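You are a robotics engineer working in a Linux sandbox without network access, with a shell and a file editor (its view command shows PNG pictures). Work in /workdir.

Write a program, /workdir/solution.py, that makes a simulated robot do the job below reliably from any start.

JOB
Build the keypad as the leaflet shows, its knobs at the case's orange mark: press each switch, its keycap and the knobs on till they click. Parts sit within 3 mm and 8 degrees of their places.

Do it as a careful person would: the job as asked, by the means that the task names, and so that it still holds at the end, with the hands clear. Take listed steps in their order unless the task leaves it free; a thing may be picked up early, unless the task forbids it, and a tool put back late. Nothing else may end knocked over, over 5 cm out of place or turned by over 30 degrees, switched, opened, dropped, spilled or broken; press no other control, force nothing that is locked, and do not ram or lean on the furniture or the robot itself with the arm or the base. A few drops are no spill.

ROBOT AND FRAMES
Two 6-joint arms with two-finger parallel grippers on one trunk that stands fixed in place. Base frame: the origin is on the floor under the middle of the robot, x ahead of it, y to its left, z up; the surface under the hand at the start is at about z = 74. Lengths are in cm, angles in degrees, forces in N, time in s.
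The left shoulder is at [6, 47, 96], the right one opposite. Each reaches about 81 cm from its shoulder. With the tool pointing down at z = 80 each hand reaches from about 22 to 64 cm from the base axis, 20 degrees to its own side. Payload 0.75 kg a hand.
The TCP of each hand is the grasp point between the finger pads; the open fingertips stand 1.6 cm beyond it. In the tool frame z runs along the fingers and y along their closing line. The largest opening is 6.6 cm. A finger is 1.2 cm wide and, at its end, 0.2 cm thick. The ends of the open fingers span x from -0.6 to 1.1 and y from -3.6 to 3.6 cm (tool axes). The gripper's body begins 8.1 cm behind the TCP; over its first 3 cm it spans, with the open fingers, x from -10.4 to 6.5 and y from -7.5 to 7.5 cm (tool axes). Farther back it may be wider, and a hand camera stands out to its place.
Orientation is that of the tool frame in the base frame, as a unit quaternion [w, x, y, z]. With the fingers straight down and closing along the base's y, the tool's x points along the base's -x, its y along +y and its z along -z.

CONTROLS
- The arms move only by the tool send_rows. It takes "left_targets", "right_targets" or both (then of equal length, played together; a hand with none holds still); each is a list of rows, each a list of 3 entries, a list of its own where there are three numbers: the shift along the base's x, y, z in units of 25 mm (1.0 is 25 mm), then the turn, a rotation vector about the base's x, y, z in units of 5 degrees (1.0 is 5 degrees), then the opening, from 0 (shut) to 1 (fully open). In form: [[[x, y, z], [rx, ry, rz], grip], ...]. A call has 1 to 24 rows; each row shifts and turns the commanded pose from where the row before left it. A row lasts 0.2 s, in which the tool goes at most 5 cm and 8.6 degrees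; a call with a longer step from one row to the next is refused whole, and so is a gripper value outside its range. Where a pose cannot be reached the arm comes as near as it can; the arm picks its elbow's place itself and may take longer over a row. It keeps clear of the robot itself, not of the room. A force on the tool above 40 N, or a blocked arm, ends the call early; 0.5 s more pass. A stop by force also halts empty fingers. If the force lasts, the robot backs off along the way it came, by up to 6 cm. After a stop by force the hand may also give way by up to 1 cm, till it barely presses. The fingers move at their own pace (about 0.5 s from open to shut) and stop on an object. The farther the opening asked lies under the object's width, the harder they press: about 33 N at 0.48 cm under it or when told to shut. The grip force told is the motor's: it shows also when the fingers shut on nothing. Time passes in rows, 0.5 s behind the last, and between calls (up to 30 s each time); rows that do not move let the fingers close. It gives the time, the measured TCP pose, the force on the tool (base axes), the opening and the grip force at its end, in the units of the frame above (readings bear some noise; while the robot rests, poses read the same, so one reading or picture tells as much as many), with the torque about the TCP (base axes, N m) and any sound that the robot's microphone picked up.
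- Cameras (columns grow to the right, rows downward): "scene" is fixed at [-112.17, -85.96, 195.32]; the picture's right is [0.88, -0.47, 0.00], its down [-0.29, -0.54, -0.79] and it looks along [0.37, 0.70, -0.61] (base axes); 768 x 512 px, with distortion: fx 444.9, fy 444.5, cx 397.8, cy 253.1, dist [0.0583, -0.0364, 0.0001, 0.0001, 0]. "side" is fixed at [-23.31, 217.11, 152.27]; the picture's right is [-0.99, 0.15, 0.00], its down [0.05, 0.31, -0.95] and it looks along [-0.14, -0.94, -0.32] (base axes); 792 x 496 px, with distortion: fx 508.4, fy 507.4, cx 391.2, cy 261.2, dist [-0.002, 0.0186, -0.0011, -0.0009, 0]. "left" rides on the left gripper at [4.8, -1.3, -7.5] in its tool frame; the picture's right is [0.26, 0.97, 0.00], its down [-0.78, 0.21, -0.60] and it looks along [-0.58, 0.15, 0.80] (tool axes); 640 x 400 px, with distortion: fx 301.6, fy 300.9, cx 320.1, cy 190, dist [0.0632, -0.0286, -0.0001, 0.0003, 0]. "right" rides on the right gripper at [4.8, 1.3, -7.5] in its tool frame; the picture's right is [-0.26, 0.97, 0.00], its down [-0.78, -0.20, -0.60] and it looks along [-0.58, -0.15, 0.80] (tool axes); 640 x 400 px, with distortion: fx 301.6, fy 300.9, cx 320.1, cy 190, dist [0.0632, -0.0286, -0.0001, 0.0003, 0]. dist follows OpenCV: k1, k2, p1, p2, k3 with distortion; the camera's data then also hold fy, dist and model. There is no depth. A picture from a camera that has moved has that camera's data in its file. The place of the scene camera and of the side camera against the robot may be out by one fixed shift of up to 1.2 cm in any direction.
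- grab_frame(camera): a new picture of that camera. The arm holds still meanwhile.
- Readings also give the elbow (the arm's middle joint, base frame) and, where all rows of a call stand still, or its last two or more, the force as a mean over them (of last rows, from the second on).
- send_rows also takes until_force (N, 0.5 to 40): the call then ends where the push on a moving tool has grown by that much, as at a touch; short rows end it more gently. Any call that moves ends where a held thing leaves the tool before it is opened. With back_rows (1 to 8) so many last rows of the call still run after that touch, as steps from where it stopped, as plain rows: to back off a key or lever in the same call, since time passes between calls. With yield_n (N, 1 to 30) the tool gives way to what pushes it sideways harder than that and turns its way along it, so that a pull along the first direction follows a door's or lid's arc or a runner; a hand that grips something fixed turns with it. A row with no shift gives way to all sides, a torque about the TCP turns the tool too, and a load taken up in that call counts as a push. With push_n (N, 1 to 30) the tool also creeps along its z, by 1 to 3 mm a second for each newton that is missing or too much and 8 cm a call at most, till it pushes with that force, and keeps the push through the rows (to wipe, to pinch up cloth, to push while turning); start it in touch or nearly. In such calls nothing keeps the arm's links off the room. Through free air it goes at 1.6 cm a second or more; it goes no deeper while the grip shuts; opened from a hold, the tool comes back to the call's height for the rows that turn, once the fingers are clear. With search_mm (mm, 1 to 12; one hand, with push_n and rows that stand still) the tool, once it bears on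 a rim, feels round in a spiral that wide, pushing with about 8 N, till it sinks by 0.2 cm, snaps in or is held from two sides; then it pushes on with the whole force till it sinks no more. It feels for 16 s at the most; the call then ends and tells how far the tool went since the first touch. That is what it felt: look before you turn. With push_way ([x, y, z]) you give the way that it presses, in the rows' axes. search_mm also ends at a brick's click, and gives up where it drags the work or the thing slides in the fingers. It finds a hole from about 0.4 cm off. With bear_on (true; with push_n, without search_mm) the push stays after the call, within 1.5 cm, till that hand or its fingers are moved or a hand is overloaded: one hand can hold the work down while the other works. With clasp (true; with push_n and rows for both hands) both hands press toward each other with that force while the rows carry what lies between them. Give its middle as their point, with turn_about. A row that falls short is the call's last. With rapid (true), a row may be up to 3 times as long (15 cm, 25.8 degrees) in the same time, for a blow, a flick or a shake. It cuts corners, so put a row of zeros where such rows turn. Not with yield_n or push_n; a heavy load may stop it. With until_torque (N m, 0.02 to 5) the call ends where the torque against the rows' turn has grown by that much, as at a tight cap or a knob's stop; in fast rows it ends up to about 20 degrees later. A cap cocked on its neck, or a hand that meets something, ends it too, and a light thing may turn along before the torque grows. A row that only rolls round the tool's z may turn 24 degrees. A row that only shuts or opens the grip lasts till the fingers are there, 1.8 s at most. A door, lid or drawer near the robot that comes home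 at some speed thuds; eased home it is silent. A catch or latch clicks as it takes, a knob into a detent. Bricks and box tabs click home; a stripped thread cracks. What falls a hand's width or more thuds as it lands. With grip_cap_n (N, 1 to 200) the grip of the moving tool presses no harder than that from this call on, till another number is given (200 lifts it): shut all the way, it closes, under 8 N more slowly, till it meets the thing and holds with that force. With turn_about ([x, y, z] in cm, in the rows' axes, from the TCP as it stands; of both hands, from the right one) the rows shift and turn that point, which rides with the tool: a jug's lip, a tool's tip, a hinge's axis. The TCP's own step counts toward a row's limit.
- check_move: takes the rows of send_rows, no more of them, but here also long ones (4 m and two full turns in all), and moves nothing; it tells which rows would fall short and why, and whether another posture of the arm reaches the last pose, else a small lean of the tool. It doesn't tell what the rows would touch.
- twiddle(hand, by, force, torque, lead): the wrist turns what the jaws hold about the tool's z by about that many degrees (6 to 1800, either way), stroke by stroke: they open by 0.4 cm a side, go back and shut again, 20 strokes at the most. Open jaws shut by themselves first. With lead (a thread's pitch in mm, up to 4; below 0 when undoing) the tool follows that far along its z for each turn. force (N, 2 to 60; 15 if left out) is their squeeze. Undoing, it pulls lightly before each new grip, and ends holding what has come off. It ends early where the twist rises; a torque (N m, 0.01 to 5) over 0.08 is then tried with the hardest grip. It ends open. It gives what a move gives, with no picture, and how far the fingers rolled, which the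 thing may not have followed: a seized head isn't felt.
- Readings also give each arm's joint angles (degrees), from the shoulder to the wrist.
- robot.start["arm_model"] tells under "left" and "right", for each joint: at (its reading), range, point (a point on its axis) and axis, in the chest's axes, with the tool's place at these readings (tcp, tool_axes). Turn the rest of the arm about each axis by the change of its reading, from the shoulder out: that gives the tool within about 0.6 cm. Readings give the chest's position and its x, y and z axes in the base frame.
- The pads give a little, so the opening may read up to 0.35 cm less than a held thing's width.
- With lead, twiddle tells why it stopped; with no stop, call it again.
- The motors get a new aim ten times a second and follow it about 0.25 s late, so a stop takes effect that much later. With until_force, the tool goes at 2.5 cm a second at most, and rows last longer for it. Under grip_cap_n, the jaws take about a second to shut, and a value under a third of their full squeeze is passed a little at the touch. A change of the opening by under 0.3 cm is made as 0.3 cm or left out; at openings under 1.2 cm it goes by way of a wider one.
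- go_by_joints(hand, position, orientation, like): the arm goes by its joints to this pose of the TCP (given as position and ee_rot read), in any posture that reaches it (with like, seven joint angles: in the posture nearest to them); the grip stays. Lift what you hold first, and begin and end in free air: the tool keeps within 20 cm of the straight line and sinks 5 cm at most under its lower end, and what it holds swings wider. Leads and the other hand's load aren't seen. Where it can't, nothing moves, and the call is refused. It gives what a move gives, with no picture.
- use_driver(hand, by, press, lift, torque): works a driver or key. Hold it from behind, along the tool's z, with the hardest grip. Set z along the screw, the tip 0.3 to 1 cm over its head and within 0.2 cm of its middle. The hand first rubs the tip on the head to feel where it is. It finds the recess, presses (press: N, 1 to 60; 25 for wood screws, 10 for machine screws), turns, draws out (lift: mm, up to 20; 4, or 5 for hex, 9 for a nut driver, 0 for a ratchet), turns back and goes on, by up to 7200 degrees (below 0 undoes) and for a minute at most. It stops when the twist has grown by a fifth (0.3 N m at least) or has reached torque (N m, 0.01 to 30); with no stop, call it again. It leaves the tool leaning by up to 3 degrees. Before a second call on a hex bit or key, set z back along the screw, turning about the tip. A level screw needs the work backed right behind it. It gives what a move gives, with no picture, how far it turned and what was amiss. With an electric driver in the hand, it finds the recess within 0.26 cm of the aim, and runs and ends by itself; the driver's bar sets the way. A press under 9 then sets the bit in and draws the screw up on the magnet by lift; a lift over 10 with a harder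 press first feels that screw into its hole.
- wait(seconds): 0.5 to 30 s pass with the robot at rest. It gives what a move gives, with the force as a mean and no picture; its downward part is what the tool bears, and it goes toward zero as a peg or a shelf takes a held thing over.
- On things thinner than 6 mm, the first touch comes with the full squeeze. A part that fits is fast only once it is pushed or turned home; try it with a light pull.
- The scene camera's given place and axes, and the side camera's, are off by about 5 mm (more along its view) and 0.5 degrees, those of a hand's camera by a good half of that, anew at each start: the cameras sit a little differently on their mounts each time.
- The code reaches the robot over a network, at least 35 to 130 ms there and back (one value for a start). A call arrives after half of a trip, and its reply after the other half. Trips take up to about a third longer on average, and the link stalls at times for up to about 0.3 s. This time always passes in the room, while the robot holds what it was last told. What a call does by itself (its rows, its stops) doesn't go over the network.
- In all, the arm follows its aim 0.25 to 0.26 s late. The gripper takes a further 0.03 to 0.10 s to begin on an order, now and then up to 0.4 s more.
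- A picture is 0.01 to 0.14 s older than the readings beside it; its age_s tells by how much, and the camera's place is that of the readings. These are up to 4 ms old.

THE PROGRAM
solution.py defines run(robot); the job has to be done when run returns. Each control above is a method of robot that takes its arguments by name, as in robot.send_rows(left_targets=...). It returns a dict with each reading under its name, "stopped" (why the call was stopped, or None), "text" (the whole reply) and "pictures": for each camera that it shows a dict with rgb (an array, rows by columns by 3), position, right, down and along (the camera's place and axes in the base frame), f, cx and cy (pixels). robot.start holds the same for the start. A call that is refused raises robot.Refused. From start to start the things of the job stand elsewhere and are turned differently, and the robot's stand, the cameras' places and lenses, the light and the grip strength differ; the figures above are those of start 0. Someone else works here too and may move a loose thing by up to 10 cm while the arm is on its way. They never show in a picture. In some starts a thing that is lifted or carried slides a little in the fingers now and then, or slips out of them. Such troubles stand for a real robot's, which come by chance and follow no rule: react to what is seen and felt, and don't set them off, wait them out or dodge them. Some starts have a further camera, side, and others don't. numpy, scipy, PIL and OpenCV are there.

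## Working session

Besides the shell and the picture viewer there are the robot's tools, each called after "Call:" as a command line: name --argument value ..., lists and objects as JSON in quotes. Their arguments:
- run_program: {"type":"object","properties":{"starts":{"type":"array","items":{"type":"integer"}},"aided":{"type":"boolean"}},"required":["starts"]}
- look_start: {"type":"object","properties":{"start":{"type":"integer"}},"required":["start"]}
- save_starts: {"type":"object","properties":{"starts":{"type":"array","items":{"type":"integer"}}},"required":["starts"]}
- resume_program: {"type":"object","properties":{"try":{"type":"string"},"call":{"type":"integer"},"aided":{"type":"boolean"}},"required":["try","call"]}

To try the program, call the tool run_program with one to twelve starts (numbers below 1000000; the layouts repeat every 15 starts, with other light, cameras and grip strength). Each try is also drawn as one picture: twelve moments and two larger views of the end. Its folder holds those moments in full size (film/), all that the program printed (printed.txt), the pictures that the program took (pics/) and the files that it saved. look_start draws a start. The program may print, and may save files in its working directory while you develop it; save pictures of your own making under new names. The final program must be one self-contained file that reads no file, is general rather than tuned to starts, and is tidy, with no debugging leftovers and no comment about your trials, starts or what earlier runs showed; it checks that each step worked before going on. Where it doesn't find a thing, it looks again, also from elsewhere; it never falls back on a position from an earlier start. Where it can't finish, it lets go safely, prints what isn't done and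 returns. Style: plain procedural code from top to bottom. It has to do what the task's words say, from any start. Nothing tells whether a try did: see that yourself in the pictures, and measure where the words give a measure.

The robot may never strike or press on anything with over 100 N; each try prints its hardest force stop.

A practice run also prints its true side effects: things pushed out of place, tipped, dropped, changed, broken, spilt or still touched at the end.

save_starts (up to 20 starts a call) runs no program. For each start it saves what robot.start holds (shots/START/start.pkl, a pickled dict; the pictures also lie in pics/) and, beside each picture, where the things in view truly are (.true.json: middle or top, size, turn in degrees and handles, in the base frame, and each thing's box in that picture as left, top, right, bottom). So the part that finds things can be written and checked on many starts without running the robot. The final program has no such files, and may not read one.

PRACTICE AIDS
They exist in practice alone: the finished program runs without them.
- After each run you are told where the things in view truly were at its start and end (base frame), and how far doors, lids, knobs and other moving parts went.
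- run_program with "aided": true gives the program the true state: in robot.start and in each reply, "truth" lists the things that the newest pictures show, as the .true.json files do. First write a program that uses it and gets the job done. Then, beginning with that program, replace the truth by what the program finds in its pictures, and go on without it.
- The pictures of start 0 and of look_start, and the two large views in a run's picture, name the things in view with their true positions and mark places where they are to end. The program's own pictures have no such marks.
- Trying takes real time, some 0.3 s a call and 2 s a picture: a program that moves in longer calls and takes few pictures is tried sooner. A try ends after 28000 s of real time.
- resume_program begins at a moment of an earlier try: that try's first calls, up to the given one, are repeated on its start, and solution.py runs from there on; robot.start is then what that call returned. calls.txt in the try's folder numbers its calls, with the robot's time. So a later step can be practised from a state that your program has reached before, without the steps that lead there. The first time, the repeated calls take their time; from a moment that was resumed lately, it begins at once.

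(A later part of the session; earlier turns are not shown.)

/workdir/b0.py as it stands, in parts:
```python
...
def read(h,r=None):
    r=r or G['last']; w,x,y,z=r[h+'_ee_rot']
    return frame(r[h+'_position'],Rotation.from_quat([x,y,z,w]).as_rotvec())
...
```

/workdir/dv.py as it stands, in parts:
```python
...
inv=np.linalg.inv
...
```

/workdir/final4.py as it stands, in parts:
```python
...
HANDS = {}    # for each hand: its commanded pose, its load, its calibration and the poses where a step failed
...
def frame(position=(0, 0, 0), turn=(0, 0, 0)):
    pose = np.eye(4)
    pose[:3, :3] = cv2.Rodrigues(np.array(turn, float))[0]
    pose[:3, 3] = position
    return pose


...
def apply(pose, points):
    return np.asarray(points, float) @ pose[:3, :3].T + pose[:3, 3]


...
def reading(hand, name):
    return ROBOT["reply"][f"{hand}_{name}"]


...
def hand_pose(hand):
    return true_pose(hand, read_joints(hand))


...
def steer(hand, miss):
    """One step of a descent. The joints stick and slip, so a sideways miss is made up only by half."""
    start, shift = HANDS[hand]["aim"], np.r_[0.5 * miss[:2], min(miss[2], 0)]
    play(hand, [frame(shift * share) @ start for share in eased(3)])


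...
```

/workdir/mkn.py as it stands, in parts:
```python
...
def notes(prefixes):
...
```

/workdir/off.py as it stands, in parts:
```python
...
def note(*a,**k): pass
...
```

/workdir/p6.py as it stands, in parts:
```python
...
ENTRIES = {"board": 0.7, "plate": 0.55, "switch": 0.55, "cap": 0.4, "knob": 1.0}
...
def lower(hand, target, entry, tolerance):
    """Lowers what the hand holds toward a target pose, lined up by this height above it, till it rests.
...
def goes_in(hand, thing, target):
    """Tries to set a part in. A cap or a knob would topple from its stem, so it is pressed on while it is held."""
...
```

View /workdir/v/a.png

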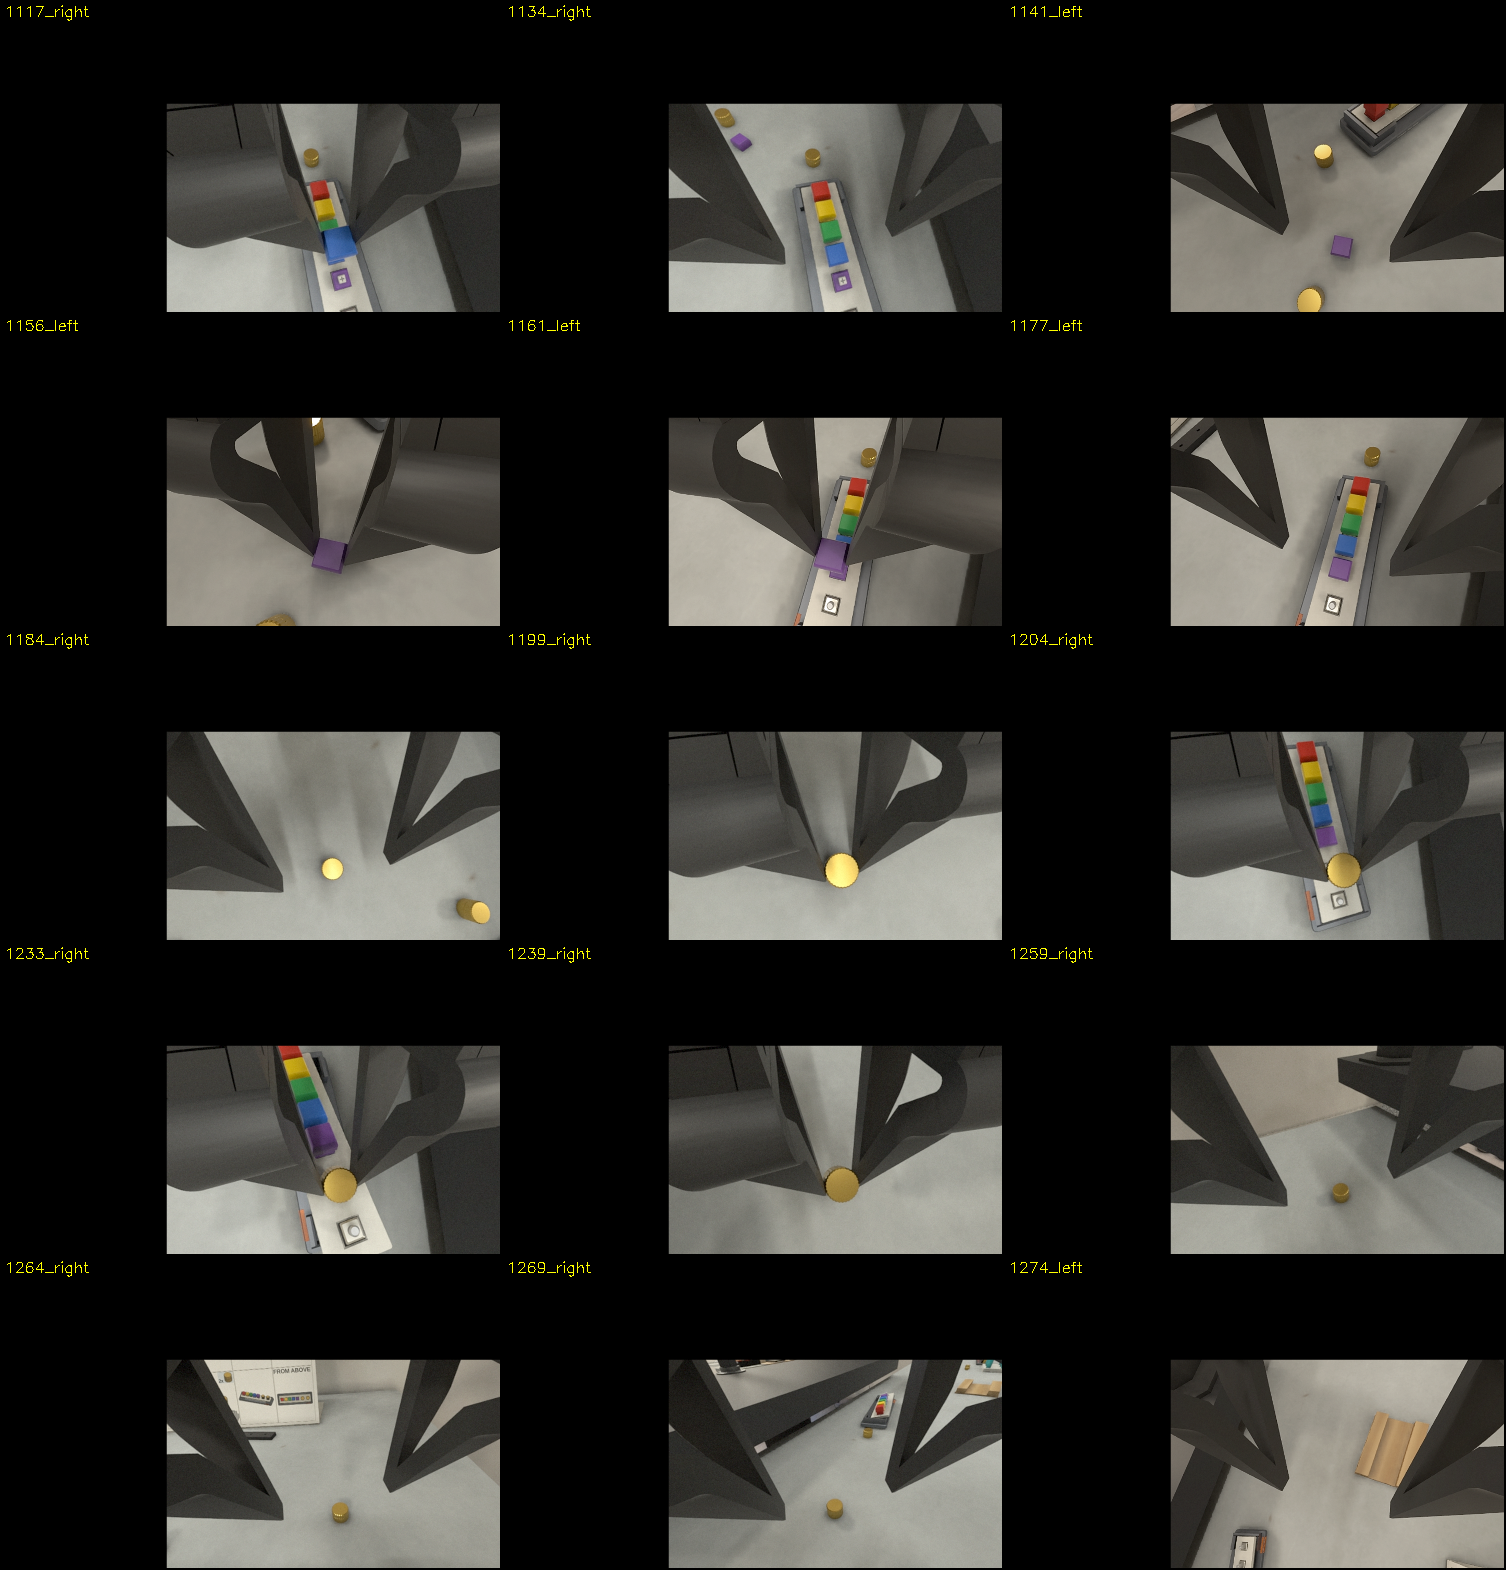

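```bash
cd /workdir && cat runs/061_start202/pics/1204_right.json | head -c 900; echo; cat runs/061_start202/pics/1233_right.json | head -c 900; echo; grep -n grab_frame runs/061_start202/calls.txt | awk '{print NR": "$0}' | sed -n 150,175p; ls runs/061_start202/pics | grep png | grep -v '^000' | sort -n | awk '{print NR": "$0}' | sed -n 150,175p; cat mkr.py; cat exp.py | head -40; cat t73.py
```

```text
{"position": [30.37, 14.0, 92.23], "right": [0.9813, -0.0455, -0.1867], "down": [-0.0109, -0.9831, 0.1826], "along": [-0.1919, -0.1772, -0.9653], "f": 301.6, "cx": 320.1, "cy": 190.0, "fy": 300.9, "dist": [0.0632, -0.0286, -0.0001, 0.0003, 0], "model": "radial", "age_s": 0.1}
{"position": [30.32, 13.82, 91.34], "right": [0.9805, -0.0491, -0.1902], "down": [-0.0128, -0.9822, 0.1874], "along": [-0.196, -0.1813, -0.9637], "f": 301.6, "cx": 320.1, "cy": 190.0, "fy": 300.9, "dist": [0.0632, -0.0286, -0.0001, 0.0003, 0], "model": "radial", "age_s": 0.069}
150: 1039:1039 1721.3 s grab_frame
151: 1048:1048 1731.3 s grab_frame
152: 1053:1053 1740.7 s grab_frame
153: 1069:1069 1762.1 s grab_frame
154: 1076:1076 1780.9 s grab_frame
155: 1091:1091 1802.7 s grab_frame
156: 1096:1096 1813.7 s grab_frame
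157: 1112:1112 1834.8 s grab_frame
158: 1118:1118 1848.8 s grab_frame
159: 1133:1133 1871.1 s grab_frame
160: 1138:1138 1880.3 s grab_frame
161: 1167:1167 1923.3 s grab_frame
162: 1173:1173 1936.1 s grab_frame
163: 1192:1192 1965.3 s grab_frame
164: 1197:1197 1974.5 s grab_frame
165: 1202:1202 1984.1 s grab_frame
166: 1207:1207 1996.0 s grab_frame
167: 1210:1210 2000.0 s grab_frame
168: 1213:1213 2004.2 s grab_frame
169: 1216:1216 2008.4 s grab_frame
170: 1219:1219 2012.2 s grab_frame
171: 1222:1222 2016.0 s grab_frame
172: 1225:1225 2020.3 s grab_frame
173: 1229:1229 2030.4 s grab_frame
174: 1232:1232 2034.2 s grab_frame
175: 1235:1235 2038.0 s grab_frame
150: 1103_right.png
151: 1112_right.png
152: 1117_right.png
153: 1134_right.png
154: 1141_left.png
155: 1156_left.png
156: 1161_left.png
157: 1177_left.png
158: 1184_right.png
159: 1199_right.png
160: 1204_right.png
161: 1233_right.png
162: 1239_right.png
163: 1259_right.png
164: 1264_right.png
165: 1269_right.png
166: 1274_left.png
167: 1277_left.png
168: 1280_left.png
169: 1283_left.png
170: 1286_left.png
171: 1289_left.png
172: 1292_left.png
173: 1296_right.png
174: 1299_right.png
175: 1302_right.png
# python mkr.py RUN CALL : solution.py that restores the state and runs exp.main
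import sys,lg,pickle,glob
d,P=lg.load(sys.argv[1]); n=int(sys.argv[2]); H,T=[x for x in d['notes'] if x['n']<=n][-1]['state']
for h in H:
    H[h]['aim']=d['log'][n-1]['cmd'][h]
    for e in d['log'][:n]:
        if h+'_targets' in e['kw']: H[h]['opening']=e['kw'][h+'_targets'][-1][2]*6.6
src=''.join(open(f).read() for f in sorted(glob.glob('p[0-9].py')))+'\n'+open('exp.py').read()+f'''
def run(robot):
    H,T=pickle.loads({pickle.dumps((H,T))!r})
    list_things(); HANDS.update(H); ROBOT.update(robot=robot,sounds=[],rounds=0,stands=[],fixtures=[],unsure=False,hand="right",reply=robot.wait(seconds=.5))
    for k in THINGS: THINGS[k].update({{a:b for a,b in T[k].items() if a!='seat'}})
    note('resumed'); main()
'''+open('dev.py').read()
open('solution.py','w').write(src)
def main():
    h='right'; t=THINGS[HANDS[h]['held']['name']]; t['built']=True
    _r=receive
    def rec(r):
        _r(r); print((inv(seat_of(t))@hand_pose(h)@inv(HANDS[h]['grip']))[:3,3].round(2),r['right_ft_force'],r['right_gripper_width'])
    globals()['receive']=rec; rec(ROBOT['reply'])
    let_go(h,2.5); globals()['receive']=_r
    check_seat(look_from(h, over_seat(h, t)), t)
import sys,mkn,numpy as np
np.set_printoptions(precision=2,suppress=True,linewidth=200)
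tot=0;first=0;S=[]
for name,d in mkn.notes(sys.argv[1:]):
    N=d['notes']; seq={}; sunk=None
    for i,x in enumerate(N):
        a=x['a']
        if a[0]=='sunk': sunk=x['k']['at']
        if a[0]=='pressed': seq.setdefault(a[1],[sunk]).append((i,bool(a[2]),x['k']['f'],x['k']['at']))
    for n,s in seq.items():
        tot+=1; first+=s[1][1]
        if s[1][1]: S.append(np.r_[s[0],s[1][2],s[1][3]])
        if len(s)>2 or not s[1][1]: print(name,n,'sunk',s[0],'n',len(s)-1,'ok',s[-1][1],'#',s[1][0],s[1][2],s[1][3],'->',s[-1][2],s[-1][3])
print(tot,first); S=np.array(S); print(np.percentile(S,[1,10,50,90,99],axis=0))
```

```bash
cd /workdir && grep -n "def lower" -A48 p6.py; cat dev.py; cat nt.py; cat t79.py
```

```text
116:def lower(hand, target, entry, tolerance):
117-    """Lowers what the hand holds toward a target pose, lined up by this height above it, till it rests.
118-    Gives where that is, in the target's frame."""
119-    grip = HANDS[hand]["grip"]
120-    point, goal = inv(grip)[:3, 3], target[:3, 3]
121-    ROBOT["sounds"].clear()
122-    descend(hand, raised(target @ grip, entry + 0.2), point, tolerance)
123-    for _ in range(6):
124-        miss = goal - apply(hand_pose(hand), point)
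125-        if ROBOT["sounds"] or miss[2] > 0.15 or reading(hand, "ft_force")[2] > 8:
126-            break
127-        steer(hand, np.r_[np.clip(miss[:2], -0.15, 0.15), np.clip(miss[2], -0.7, -0.3)])
128-    note("sunk", _, at=apply(inv(target) @ hand_pose(hand), point), f=reading(hand, "ft_force"))
129-    return apply(inv(target) @ hand_pose(hand), point)
130-
131-
132-def snapped():
133-    return ROBOT["sounds"][-1:] in (["snap"], ["click"])
134-
135-
136-def goes_in(hand, thing, target):
137-    """Tries to set a part in. A cap or a knob would topple from its stem, so it is pressed on while it is held."""
138-    entry = ENTRIES[thing["kind"]]
139-    x, y, height = lower(hand, target, entry, 0.11)
140-    if thing["kind"] == "switch" and height > 0.25 and max(abs(x), abs(y)) > 0.155:
141-        return False    # let go there, it would cock on the hole's rim
142-    if thing["kind"] not in ("cap", "knob"):
143-        return height < entry - 0.12
144-    for _ in range(6 if height < 0.7 * entry else 0):
145-        if not snapped() and reading(hand, "ft_force")[2] < 19:
146-            steer(hand, np.array([0, 0, -0.25]))
147-    note("onstem", snapped(), at=(inv(target) @ hand_pose(hand) @ inv(HANDS[hand]["grip"]))[:3, 3], f=reading(hand, "ft_force"))
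148-    return snapped()
149-
150-
151-def put_down(hand, thing, target):
152-    fit_held(look_from(hand, hover(target @ HANDS[hand]["grip"])), thing)
153-    lower(hand, target, 0.4, 0.12 if thing["kind"] == "switch" and foot_of(thing, target) > TABLE + 0.4 else 0.5)
154-    thing["pose"] = None if thing["kind"] in SMALL else target
155-    let_go(hand)
156-    if thing["kind"] in SMALL:
157-        examine(apply(target, [0, 0, 0.7]), [thing])
158-    else:
159-        confirm(thing, look_from(hand, hover(target @ HANDS[hand]["grip"])))
160-
161-
162-def move_aside(thing, plan):
163-    cost, hand, grip, taken_as, target = plan
164-    note("aside", thing["name"], cost, hand, at=target[:3, 3], tilt=tilt_of(target), yaw=yaw_of(target))


import pickle, time, copy, sys
np.set_printoptions(precision=2,suppress=True,linewidth=200)
LOG=[]; NOTES=[]
def sound(): return ROBOT['reply'].get('heard') or ''
def note(*a,**k):
    if 'show' in k:
        v,c,p=k['show']; S=inv(eye_of(v))@p; k['show']=(v['lens'],project(v,apply(S,contour_points(v,S,c)[0])))
    NOTES.append(dict(a=a,k=k,n=len(LOG),t=ROBOT['reply'].get('time_s'),state=copy.deepcopy((HANDS,THINGS))))
class Spy:
    def __init__(s,r): s.r=r; s.start=r.start; s.Refused=r.Refused
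    def __getattr__(s,name):
        def f(**kw):
            r=getattr(s.r,name)(**kw); g=sys._getframe(1); tag=[]
            while g and len(tag)<7: tag.append(g.f_code.co_name); g=g.f_back
            LOG.append(dict(name=name,kw=kw,r=r if name=='grab_frame' else {k:v for k,v in r.items() if k!='pictures'},tag=tag,cmd={h:HANDS[h]['aim'].copy() for h in HANDS}))
            if r.get('heard') or r.get('stopped'): note('EVENT',tag[1],r.get('heard'),r.get('stopped'))
            return r
        return f
_run=run
def run(robot):
    try: _run(Spy(robot))
    except Trouble as t: note('TROUBLE',str(t))
    finally: print(dict(__import__('collections').Counter(x['a'][1][:40] for x in NOTES if x['a'][0]=='TROUBLE')),__import__('resource').getrusage(0).ru_maxrss//1024); pickle.dump(dict(log=LOG,start=robot.start,notes=NOTES),open('log.pkl','wb'))
# python nt.py RUN [regex] [from] [to] : print notes
import sys,re,numpy as np,lg
np.set_printoptions(precision=2,suppress=True,linewidth=200)
def fm(v):
    if isinstance(v,(float,np.floating)): return '%.2f'%v
    if isinstance(v,(list,tuple,np.ndarray)): return '['+' '.join(fm(x) for x in v)+']'
    return str(v)
TN=lambda n:{'case':'keypad case','board':'keypad board','plate':'switch plate'}.get(n) or ('brass knob' if 'knob' in n else n.replace(' switch',' key switch').replace(' cap',' keycap'))
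def rel(d,n,name):
    c=None;ts=[]
    for e in d['log'][:n]:
        tr=e['r'].get('truth') or []
        c=next((t for t in tr if t['name']=='keypad case'),c); ts=[t for t in tr if t['name']==TN(name)] or ts
    if not c: return ''
    o='case '+fm(c['centre'][:2])+' %d '%c['yaw']
    for t in ts:
        z=(complex(*t['centre'][:2])-complex(*c['centre'][:2]))*np.exp(-1j*np.radians(c['yaw'])); o+=fm([z.real,z.imag,*t['foot_top_z']])+' yaw %d tilt %d '%((t['yaw']-c['yaw']+180)%360-180,t['tilt'])
    return o
def line(d,i):
    x=d['notes'][i]; s='#%d c%d '%(i,x['n'])+' '.join(map(fm,x['a']))+' '+' '.join(k+'='+fm(v) for k,v in x['k'].items() if k!='show' and fm(v))
    return s+(rel(d,x['n'],x['a'][1]) if x['a'][0]=='truth' else '')
if __name__=='__main__':
    d,P=lg.load(sys.argv[1]); A=sys.argv[2:]+[None]*3
    for i in range(len(d['notes']))[int(A[1] or 0):int(A[2]) if A[2] else None]:
        s=line(d,i)
        if re.search(A[0] or '',s): print(s)
from off import *
import copy,mkn
R=[]
for run,d in mkn.notes(sys.argv[1:]):
    N=d['notes']; L=d['log']
    for i,n in enumerate(N[:-3]):
        if n['a'][0]!='sunk' or N[i+2]['a'][0]!='home' or 'switch' not in N[i+2]['a'][1]: continue
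        H,T=copy.deepcopy(n['state']); HANDS.update(H); THINGS.update(T)
        h=[h for h in H if H[h]['held']][0]; th=H[h]['held']; g=H[h]['grip']; S=seat_of(th)
        S2=N[i+2]['state'][1]['case']['pose']@th['seat']; mv=(inv(S)@S2)[:2,3]; P=[];F=[]
        for e in L[n['n']-1:n['n']+2]: ROBOT['reply']=e['r']; P.append((inv(S)@hand_pose(h)@inv(g))[:3,3]); F.append(reading(h,'ft_force')[2])
        ROBOT['reply']=L[n['n']-1]['r']; hp=inv(S)@hand_pose(h); tip=apply(hp,[[x,y,0] for x in(-.5,.5) for y in(-.8,.8)])[:,2].min()
        R.append((abs(mv[1]),run[4:],i,h[0],mv,P[0],P[1]-P[0],P[2]-P[1],np.array(F),round(tip,2),round(degrees(np.arcsin(hp[2,1]))),round(N[i+2]['k']['sup'],2)))
R.sort(key=lambda r:-r[0]); print(len(R),np.percentile([r[0] for r in R],[50,75,90]))
for r in R[:12]+R[20::12]: print(*r[1:])
print(np.percentile([r[9] for r in R],[0,10,25,50,75,90,100]))
```

```bash
cd /workdir && sed -n 1133,1175p runs/061_start202/calls.txt | awk '{printf "%s %.1f %s | ", $1, $2-p, $4; p=$2}'; echo; cat > t80.py <<'E'
import sys,mkn,numpy as np
np.set_printoptions(precision=2,suppress=True,linewidth=200)
R={'cap':[],'knob':[]}
for name,d in mkn.notes(sys.argv[1:]):
    N=d['notes']
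    for i,x in enumerate(N):
        if x['a'][0]=='onstem':
            H,T=x['state']; th=[H[h]['held'] for h in H if H[h]['held']][0]
            s=[y for y in N[max(0,i-4):i] if y['a'][0]=='sunk'][-1]
            R[th['kind']].append((bool(x['a'][1]),name,i,s['k']['at'],np.array(s['k']['f']),x['n']-s['n'],x['k']['at'],np.array(x['k']['f'])))
for k,v in R.items():
    ok=[r for r in v if r[0]]
    print(k,len(v),len(ok))
    print(np.percentile([np.r_[r[3],r[4][2],r[5],r[6],r[7][2]] for r in ok],[0,5,50,95,100],axis=0))
    for r in v:
        if not r[0]: print(*r[1:])
E
python t80.py 060 057 056 054 053 052 2>&1 | tail -40; cat mkn.py; ls runs | cut -c1-3 | sort | uniq -c | tail -20
```

```text
1133 1871.1 grab_frame | 1134 3.0 send_rows | 1135 3.0 send_rows | 1136 2.0 send_rows | 1137 1.1 wait | 1138 0.1 grab_frame | 1139 1.7 send_rows | 1140 1.2 send_rows | 1141 1.3 send_rows | 1142 1.2 send_rows | 1143 1.1 send_rows | 1144 3.2 send_rows | 1145 2.2 send_rows | 1146 1.2 send_rows | 1147 1.3 send_rows | 1148 1.2 send_rows | 1149 1.2 send_rows | 1150 3.0 send_rows | 1151 2.2 send_rows | 1152 1.2 send_rows | 1153 1.2 send_rows | 1154 1.2 send_rows | 1155 1.2 send_rows | 1156 1.2 send_rows | 1157 1.2 send_rows | 1158 1.2 send_rows | 1159 1.2 send_rows | 1160 1.2 send_rows | 1161 1.2 send_rows | 1162 1.2 send_rows | 1163 1.2 send_rows | 1164 3.2 send_rows | 1165 2.2 send_rows | 1166 1.1 wait | 1167 0.1 grab_frame | 1168 2.7 send_rows | 1169 0.8 go_by_joints | 1170 5.5 send_rows | 1171 2.6 send_rows | 1172 1.1 wait | 1173 0.1 grab_frame | 1174 1.2 send_rows | 1175 1.2 send_rows | 
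cap 159 159
[[-0.14 -0.12 -0.12  7.5   0.   -0.21 -0.1  -0.22  6.8 ]
 [-0.1  -0.07 -0.02  8.2   0.   -0.09 -0.07 -0.08  9.24]
 [-0.01  0.01  0.12  9.7   1.   -0.    0.01  0.03 13.7 ]
 [ 0.11  0.08  0.2  11.93  2.    0.12  0.06  0.11 16.8 ]
 [ 0.2   0.11  0.23 13.9   3.    0.16  0.09  0.16 18.8 ]]
knob 68 64
[[-0.07 -0.09 -0.17  7.7   0.   -0.06 -0.11 -0.24  7.7 ]
 [-0.04 -0.05 -0.12  8.24  0.   -0.04 -0.06 -0.24 10.43]
 [ 0.02  0.    0.    9.9   2.    0.02  0.01 -0.1  14.3 ]
 [ 0.1   0.07  0.48 12.9   3.    0.1   0.05 -0.01 17.12]
 [ 0.12  0.09  0.89 18.2   4.    0.13  0.07  0.89 19.3 ]]
057_start176 241 [0.02 0.02 1.06] [-3.3 -6.5 10.4] 0 [0.02 0.02 1.06] [-3.3 -6.5 10.4]
057_start176 246 [-0.07  0.05  1.07] [-0.1  2.4  9.7] 0 [-0.07  0.05  1.07] [-0.1  2.4  9.7]
057_start176 251 [-0.1   0.04  1.05] [-0.3  1.8 10.8] 0 [-0.1   0.04  1.05] [-0.3  1.8 10.8]
052_start121 644 [0.05 0.07 0.71] [1.7 0.  8.2] 0 [0.05 0.07 0.71] [1.7 0.  8.2]
# caches notes (no pictures) of runs
import glob,pickle,os
def notes(prefixes):
    for r in prefixes:
        for f in sorted(glob.glob(f'runs/{r}*/')):
            c=f'/tmp/notes_{f[5:-1]}.pkl'
            if not os.path.exists(c):
                if not os.path.exists(f+'log.pkl'): continue
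                d=pickle.load(open(f+'log.pkl','rb'))
                for x in d['notes']: x['k'].pop('show',None)
                for e in d['log']: e['r'].pop('pictures',None)
                d['start'].pop('pictures',None); pickle.dump(d,open(c,'wb'))
            yield f[5:-1],pickle.load(open(c,'rb'))
      6 042
     12 043
      1 044
     12 045
     12 046
      8 047
     12 048
     10 049
     12 050
      8 051
      8 052
      1 053
      1 054
     12 055
      1 056
     12 057
      1 058
      1 059
     12 060
     12 061
```

```bash
cd /workdir && cat > solution.py <<'E'
def run(robot):
    def show(r):
        print(r['right_position'], r['right_ft_force'], r['right_gripper_width'], r.get('heard'), r.get('stopped'))
    show(robot.start); print(robot.start['text'][:600])
    for i in range(5):
        r = robot.send_rows(right_targets=[[[0,0,-0.033],[0,0,0],0]]*3); show(r)
        if r.get('heard'): break
E
python - <<'E'
import re
L=[l.split() for l in open('/workdir/runs/061_start207/calls.txt')]
for i,l in enumerate(L):
    if l[3]=='go_by_joints' and i>3: 
        print(i+1, sum(1 for x in L[:i] if x[3]=='grab_frame'))
        print(' | '.join(f"{L[j][0]} {float(L[j][1])-float(L[j-1][1]):.1f} {L[j][3][:4]}" for j in range(i-40,i+6)))
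E
ls runs/061_start207/pics | grep png | grep -v '^000' | sort -n | awk '{printf NR":"$0" "}' | sed 's/.png//g' | cut -c1-2000
```

```text
331 55
291 3.2 send | 292 1.4 send | 293 2.0 send | 294 1.1 wait | 295 0.1 grab | 296 4.4 send | 297 5.6 send | 298 1.6 send | 299 2.4 send | 300 1.1 wait | 301 0.1 grab | 302 1.4 send | 303 1.3 send | 304 1.3 send | 305 1.2 send | 306 1.2 send | 307 2.3 send | 308 1.0 send | 309 1.1 wait | 310 0.1 grab | 311 3.0 send | 312 5.7 send | 313 1.8 send | 314 2.3 send | 315 1.1 wait | 316 0.1 grab | 317 1.3 send | 318 1.2 send | 319 1.3 send | 320 1.4 send | 321 1.2 send | 322 1.2 send | 323 1.2 send | 324 1.4 send | 325 1.2 send | 326 1.3 send | 327 1.3 send | 328 1.0 send | 329 3.2 send | 330 1.2 send | 331 0.9 go_b | 332 2.2 send | 333 2.0 send | 334 1.2 wait | 335 0.0 grab | 336 1.6 send
1:007_left 2:010_left 3:014_left 4:018_left 5:021_left 6:025_left 7:029_left 8:032_left 9:036_left 10:040_left 11:043_left 12:047_left 13:051_left 14:056_right 15:059_right 16:063_right 17:067_right 18:070_right 19:074_right 20:078_right 21:081_right 22:085_right 23:088_right 24:092_right 25:095_right 26:099_right 27:102_right 28:108_right 29:133_right 30:144_right 31:153_left 32:158_left 33:166_left 34:175_left 35:180_left 36:186_left 37:205_left 38:211_left 39:216_left 40:222_left 41:229_left 42:238_left 43:244_left 44:248_left 45:267_left 46:273_left 47:281_right 48:290_right 49:297_right 50:313_right 51:319_right 52:335_right 53:341_right 54:350_right 55:357_right 56:377_right 57:398_right 58:404_right 59:413_right 60:419_right 61:442_right 62:446_right 63:461_right 64:467_right 65:476_right 66:482_right 67:499_right 68:504_right 69:520_right 70:526_right 71:535_right 72:540_right 73:563_right 74:568_right 75:587_right 76:592_right 77:601_right 78:606_right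 79:624_right 80:629_right 81:645_right 82:650_right 83:666_right 84:671_right 85:681_right 86:686_right 87:704_right 88:710_right 89:720_right 90:726_right 91:743_right 92:750_right 93:759_right 94:764_right 95:781_right 96:786_right 97:796_right 98:801_right 99:821_right 100:826_right 101:835_right 102:841_right 103:859_right 
```

Call:
resume_program --try "061_start202" --call 1163 --aided true

```text
start 202: the program ran to its end; ended at 1923 s after 5 calls; force stops 1, the hardest at 40 N; side effects: pad knob is still touched; picture: runs/062_start202/film.png
truly, at the start (base frame, cm): keypad case middle [51.0, 18.0, 75.1], turned 89.0 degrees; keypad board middle [46.5, 42.3, 76.7], turned -97.0 degrees; switch plate middle [54.4, 41.4, 76.0], turned -97.0 degrees; red key switch middle [58.1, -2.1, 75.6], turned -96.0 degrees; yellow key switch middle [59.2, 8.6, 75.6], turned -96.0 degrees; green key switch middle [57.7, -5.7, 75.6], turned -96.0 degrees; blue key switch middle [58.8, 5.0, 75.6], turned -96.0 degrees; purple key switch middle [58.5, 1.4, 75.6], turned -96.0 degrees; red keycap middle [45.1, -2.9, 74.5], turned -95.0 degrees; yellow keycap middle [36.6, -9.8, 74.5], turned -40.0 degrees; green keycap middle [40.6, 4.8, 74.5], turned 72.0 degrees; blue keycap middle [53.4, -15.4, 74.5], turned 144.0 degrees; purple keycap middle [40.9, -6.4, 74.5], turned -128.0 degrees; brass knob middle [31.3, -3.7, 74.8], turned -163.0 degrees; brass knob middle [43.6, -10.5, 74.8], turned 12.0 degrees; switch holder middle [58.5, 1.4, 74.4], turned -96.0 degrees
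truly, at the end (base frame, cm): keypad case middle [28.7, 10.3, 75.1], turned 102.0 degrees; keypad board middle [28.7, 10.3, 76.4], turned 102.0 degrees; switch plate middle [28.7, 10.3, 76.0], turned 102.0 degrees; red key switch middle [30.2, 3.1, 76.4], turned -77.0 degrees; yellow key switch middle [29.8, 5.2, 76.4], turned 12.0 degrees; green key switch middle [29.3, 7.4, 76.4], turned -169.0 degrees; blue key switch middle [28.9, 9.5, 76.4], turned 11.0 degrees; purple key switch middle [28.5, 11.7, 76.4], turned 12.0 degrees; red keycap middle [30.2, 3.1, 77.5], turned -78.0 degrees; yellow keycap middle [29.8, 5.2, 77.5], turned -78.0 degrees; green keycap middle [29.3, 7.4, 77.5], turned -169.0 degrees; blue keycap middle [28.9, 9.5, 77.5], turned -168.0 degrees; purple keycap middle [28.5, 11.7, 77.5], turned 11.0 degrees; brass knob middle [31.3, -3.7, 74.8], turned -163.0 degrees; brass knob middle [27.8, 14.7, 77.3], turned 23.0 degrees; plate rest middle [50.4, 41.9, 74.9], turned -97.0 degrees
[28.67, 13.05, 78.37] [-5.0, -15.8, 18.2] 1.88 None None
time_s: 1916.7
left_position: [32.28, 44.1, 93.42]
left_ee_rot: [0.014, 0.023, 1.0, 0.0]
left_ft_force: [1.5, -0.2, -0.4]
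left_torque: [0.01, 0.01, -0.02]
left_gripper_width: 6.6
left_gripper_force: 0.0
left_joint angles: [6.5, -13.2, 0.0, 129.3, -0.2, 62.4, 3.9]
left_elbow: [4.89, 47.1, 126.59]
right_position: [28.67, 13.05, 78.37]
right_ee_rot: [-0.209, 0.623, 0.742, 0.135]
right_ft_force: [-5.0, -15.8, 18.2]
right_torque: [-0.34, 0.22, 0.22]
right_gripper_width: 1.88
right_gripper_force: 32.5
right_joint angles: [63.3, 59.0, 0.0, 51.5, 25.6, 50.8, 130.2]
right_elbow: [18.91, -21.31, 106.4]

[28.68, 13.06, 78.33] [-7.1, -22.2, 20.0] 1.88 None None
[28.7, 13.08, 78.3] [-9.4, -25.0, 22.1] 1.88 None None
[28.72, 13.11, 78.27] [-4.6, -16.3, 21.9] 1.88 None None
[28.69, 13.13, 78.25] [-4.8, -10.0, 1.4] 1.88 None stopped in row 3 (right hand): the force on the tool passed its limit at 40 N (the readings are from after the stop); the commanded pose is now the measured one
[28.69, 13.14, 78.29] [-8.2, -18.1, 4.5] 1.88 None None
```

```bash
cd /workdir && python - <<'E'
import mkn,numpy as np
np.set_printoptions(precision=2,suppress=True,linewidth=200)
for name,d in mkn.notes(['060','057','056','054','053','052']):
    N=d['notes']
    for i,x in enumerate(N):
        if x['a'][0]=='onstem' and x['a'][1] and x['k']['at'][2]>0.17: print(name,i,x['k'])
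E
python - <<'E'
s=open('/workdir/p6.py').read()
old=s[s.index('def goes_in'):s.index('def put_down')]
new='''def goes_in(hand, thing, target):
    """Tries to set a part in. A cap or a knob would topple from its stem, so it is pressed on while it is held.
    Once it is half on it stays there, click or not: drawn off again, it could lift the board with it."""
    entry = ENTRIES[thing["kind"]]
    lower(hand, target, entry, 0.11)
    x, y, height = load_against(hand, target)
    if thing["kind"] == "switch" and height > 0.25 and max(abs(x), abs(y)) > 0.155:
        return False    # let go there, it would cock on the hole's rim
    if thing["kind"] not in ("cap", "knob"):
        return height < entry - 0.12
    for _ in range(6 if height < 0.7 * entry else 0):
        if not snapped() and reading(hand, "ft_force")[2] < 19:
            steer(hand, np.array([0, 0, -0.25]))
    note("onstem", snapped(), at=load_against(hand, target), f=reading(hand, "ft_force"))
    return snapped() or load_against(hand, target)[2] < entry / 2


'''
s=s.replace(old,new)
s=s.replace('''    """Lowers what the hand holds toward a target pose, lined up by this height above it, till it rests.
    Gives where that is, in the target's frame."""''','''    """Lowers what the hand holds toward a target pose, lined up by this height above it, till it rests."""''')
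s=s.replace('''    return apply(inv(target) @ hand_pose(hand), point)


def snapped''','''

def load_against(hand, target):
    """Where the thing that the hand holds is, in a target's frame."""
    return (inv(target) @ hand_pose(hand) @ inv(HANDS[hand]["grip"]))[:3, 3]


def snapped''')
open('/workdir/p6.py','w').write(s)
E
diff p6.py bak/f4/p6.py; cat off.py | head -30; cat runs/061_start202/pics/000_left.json; ls shots | tr '\n' ' '
```

```text
057_start176 258 {'at': array([-0.04, -0.  ,  0.89]), 'f': [-0.8, -1.0, 18.2]}
057_start181 267 {'at': array([0.03, 0.01, 0.46]), 'f': [0.3, 1.2, 13.2]}
117c117,118
<     """Lowers what the hand holds toward a target pose, lined up by this height above it, till it rests."""
---
>     """Lowers what the hand holds toward a target pose, lined up by this height above it, till it rests.
>     Gives where that is, in the target's frame."""
128,132c129
< 
< 
< def load_against(hand, target):
<     """Where the thing that the hand holds is, in a target's frame."""
<     return (inv(target) @ hand_pose(hand) @ inv(HANDS[hand]["grip"]))[:3, 3]
---
>     return apply(inv(target) @ hand_pose(hand), point)
140,141c137
<     """Tries to set a part in. A cap or a knob would topple from its stem, so it is pressed on while it is held.
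<     Once it is half on it stays there, click or not: drawn off again, it could lift the board with it."""
---
>     """Tries to set a part in. A cap or a knob would topple from its stem, so it is pressed on while it is held."""
143,144c139
<     lower(hand, target, entry, 0.11)
<     x, y, height = load_against(hand, target)
---
>     x, y, height = lower(hand, target, entry, 0.11)
152,153c147,148
<     note("onstem", snapped(), at=load_against(hand, target), f=reading(hand, "ft_force"))
<     return snapped() or load_against(hand, target)[2] < entry / 2
---
>     note("onstem", snapped(), at=(inv(target) @ hand_pose(hand) @ inv(HANDS[hand]["grip"]))[:3, 3], f=reading(hand, "ft_force"))
>     return snapped()
# offline harness
import sys,glob,pickle,time
src=''.join(open(f).read() for f in sorted(glob.glob('/workdir/p[0-9].py')))
exec(compile(src,'/workdir/all.py','exec')); open('/workdir/all.py','w').write(src)
import lg
def note(*a,**k): pass
from dv import zoom,tile
np.set_printoptions(precision=2,suppress=True,linewidth=200)
def begin(start):
    ROBOT.update(reply=start); out=[]
    for h in SIDE:
        out.append(wake(h))
    return out
def mkview(p):
    ROBOT['reply']=p['r']; v=view_from(p['h'],p['pic']); v['truth']=p['truth']; return v
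def vec(T): return np.r_[T[:3,3],degrees(turn_of(T))]
def over(view,items,at=None,rad=2,size=370,gamma=.7,text=''):
    E=inv(eye_of(view)); pts=[(project(view,apply(E@T,contour_points(view,E@T,c)[0])),(0,255,0) if k%2==0 else (255,0,255)) for k,(c,T) in enumerate(items)]
    if at is None: b=(0,0,640,400)
    else: X=apply(E,[at]); u=np.clip(project(view,X)[0],0,[640,400]); r=min(300,300*rad/max(X[0,2],1)); b=(u[0]-r,u[1]-r,u[0]+r,u[1]+r)
    im=zoom(view['lens']['rgb'],b,size/(b[2]-b[0]),pts=pts,gamma=gamma,ticks=False); cv2.putText(im,text,(3,14),0,.45,(0,255,255)); return im
def truths(V):
    T={}
    for v in V:
        for t in v['truth'] or []:
            n=t['name']; T[n+str(t['centre']) if 'knob' in n else n]=t
    return T
def marks(T):
    M=[]
    for n,t in T.items():
{"position": [26.6, 14.86, 113.49], "right": [-0.2526, 0.9675, 0.011], "down": [0.7811, 0.1971, 0.5925], "along": [0.5711, 0.1584, -0.8054], "f": 301.6, "cx": 320.1, "cy": 190.0, "fy": 300.9, "dist": [0.0632, -0.0286, -0.0001, 0.0003, 0], "model": "radial", "age_s": 0.084}0 1 10 1000 11 12 13 14 15 2 22 3 37 4 5 6 7 8 9 
```

```bash
cd /workdir && python nt.py 057_start176/ '' 230 275 | cut -c1-170; python nt.py 057_start181/ '' 258 272 | cut -c1-170; cat ms.py | head -20
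```

```text
#230 c719 plan inner knob 0.02 right 
#231 c725 fit inner knob True n=96 sup=0.98 moved=[-0.01 0.04 -0.00] yaw=-0.01 tilt=0.00
#232 c730 descend right 0 miss=[-0.00 0.06 -0.09]
#233 c731 tips inner knob 0 low=0.43
#234 c732 grip inner knob width=1.89 lean=0.00
#235 c734 held inner knob n=50 sup=1.00 d=[0.00 -0.00 -0.02 0.01 0.36 0.00] tilt=0.75
#236 c739 held inner knob n=56 sup=0.45 d=[0.32 -0.05 -0.04 -0.06 0.04 0.03] tilt=0.11
#237 c739 fit case True n=227 sup=0.89 moved=[0.01 0.02 -0.07] yaw=-0.07 tilt=0.35
#238 c744 descend right 0 miss=[0.00 -0.11 -0.03]
#239 c750 descend right 1 miss=[0.03 0.11 -0.02]
#240 c751 sunk 1 at=[0.02 0.02 1.06] f=[-3.30 -6.50 10.40]
#241 c751 onstem False at=[0.02 0.02 1.06] f=[-3.30 -6.50 10.40]
#242 c755 held inner knob n=58 sup=0.28 d=[0.35 -0.01 -0.03 -0.18 0.21 0.00] tilt=0.26
#243 c755 fit case True n=227 sup=0.93 moved=[-0.03 -0.04 -0.01] yaw=0.06 tilt=0.33
#244 c760 descend right 0 miss=[-0.01 0.02 -0.10]
#245 c761 sunk 1 at=[-0.07 0.05 1.07] f=[-0.10 2.40 9.70]
#246 c761 onstem False at=[-0.07 0.05 1.07] f=[-0.10 2.40 9.70]
#247 c765 held inner knob n=55 sup=0.35 d=[0.25 -0.05 -0.03 -0.06 -0.02 0.03] tilt=0.29
#248 c765 fit case True n=236 sup=0.94 moved=[0.01 0.02 0.01] yaw=-0.04 tilt=0.32
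#249 c770 descend right 0 miss=[-0.02 0.03 0.09]
#250 c771 sunk 1 at=[-0.10 0.04 1.05] f=[-0.30 1.80 10.80]
#251 c771 onstem False at=[-0.10 0.04 1.05] f=[-0.30 1.80 10.80]
#252 c775 held inner knob n=55 sup=0.33 d=[0.32 -0.05 -0.03 -0.07 0.01 0.04] tilt=0.22
#253 c775 fit case True n=235 sup=0.93 moved=[0.00 -0.09 0.02] yaw=0.07 tilt=0.24
#254 c780 descend right 0 miss=[-0.09 -0.12 -0.46]
#255 c786 descend right 1 miss=[0.04 0.04 -0.04]
#256 c788 EVENT steer snap None 
#257 c788 sunk 2 at=[-0.04 -0.00 0.89] f=[-0.80 -1.00 18.20]
#258 c788 onstem True at=[-0.04 -0.00 0.89] f=[-0.80 -1.00 18.20]
#259 c795 fit case True n=417 sup=0.94 moved=[0.02 0.07 -0.01] yaw=-0.06 tilt=0.17
#260 c795 home inner knob n=96 sup=0.98 d=[-0.00 -0.00 -0.02 -0.00 0.04 0.00] far=0.02
#261 c795 begin outer knob 
#262 c795 plan outer knob 0.24 left 
#263 c801 fit outer knob True n=72 sup=1.00 moved=[0.01 0.01 0.00] yaw=0.01 tilt=0.00
#264 c806 descend left 0 miss=[-0.00 -0.01 0.02]
#265 c807 tips outer knob 0 low=0.22
#266 c808 grip outer knob width=1.89 lean=-6.00
#267 c810 held outer knob n=52 sup=1.00 d=[0.02 -0.01 0.00 0.19 0.04 -0.03] tilt=0.46
#268 c815 held outer knob n=52 sup=0.73 d=[0.00 -0.01 -0.00 0.07 0.06 -0.01] tilt=0.73
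#269 c815 fit case True n=329 sup=0.97 moved=[0.05 -0.02 0.19] yaw=0.02 tilt=0.26
#270 c820 descend left 0 miss=[0.02 0.03 0.02]
#271 c823 sunk 3 at=[0.03 -0.01 0.06] f=[0.00 0.20 9.10]
#272 c826 EVENT steer snap None 
#273 c826 onstem True at=[0.06 0.00 -0.07] f=[-2.80 6.10 16.00]
#274 c833 fit case True n=557 sup=0.96 moved=[-0.03 -0.01 -0.05] yaw=0.04 tilt=0.16
#258 c819 descend right 0 miss=[0.00 0.01 0.00]
#259 c820 tips inner knob 0 low=0.31
#260 c821 grip inner knob width=1.90 lean=0.00
#261 c823 held inner knob n=51 sup=0.96 d=[0.02 -0.01 0.00 0.06 -0.01 0.01] tilt=0.51
#262 c828 held inner knob n=53 sup=0.34 d=[-0.27 0.01 -0.05 -0.14 -0.61 0.01] tilt=0.56
#263 c828 fit case True n=135 sup=0.93 moved=[0.01 0.00 0.02] yaw=0.04 tilt=0.13
#264 c833 descend right 0 miss=[-0.07 -0.04 -0.04]
#265 c835 EVENT steer snap None 
#266 c835 sunk 2 at=[0.03 0.01 0.46] f=[0.30 1.20 13.20]
#267 c835 onstem True at=[0.03 0.01 0.46] f=[0.30 1.20 13.20]
#268 c842 fit case True n=285 sup=0.97 moved=[0.02 0.00 -0.05] yaw=0.02 tilt=0.20
#269 c842 home inner knob n=96 sup=1.00 d=[0.00 0.00 -0.01 -0.04 -0.01 0.00] far=0.01
#270 c842 begin outer knob 
#271 c842 plan outer knob 0.00 right 
# python ms.py box cols width RUN:id,id ... : overlays from several runs
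import sys,lg,cv2
from dv import zoom,tile
box=eval(sys.argv[1]) or (0,0,640,400); cols=int(sys.argv[2]); W=int(sys.argv[3]); ims=[]
for a in sys.argv[4:]:
  r,ids=a.split(':'); d,P=lg.load(r.replace('_','_start')+'/' if 'start' not in r else r)
  for i in eval('['+ids+']'):
    x=d['notes'][int(i)]
    if i!=int(i): pic,u=[p for p in P if p['i']>=x['n']][0]['pic'],[]
    else: pic,u=x['k'].get('show') or ([p for p in P if p['i']<x['n']][-1]['pic'],[])
    im=zoom(pic['rgb'],box,W/cols/(box[2]-box[0]),pts=[(u,(0,255,0))] if len(u) else [],gamma=.75,ticks=False); cv2.putText(im,r+' %g '%i+' '.join(map(str,x['a'][:2])),(4,16),0,.5,(0,255,255)); ims.append(im)
tile(ims,cols)
```

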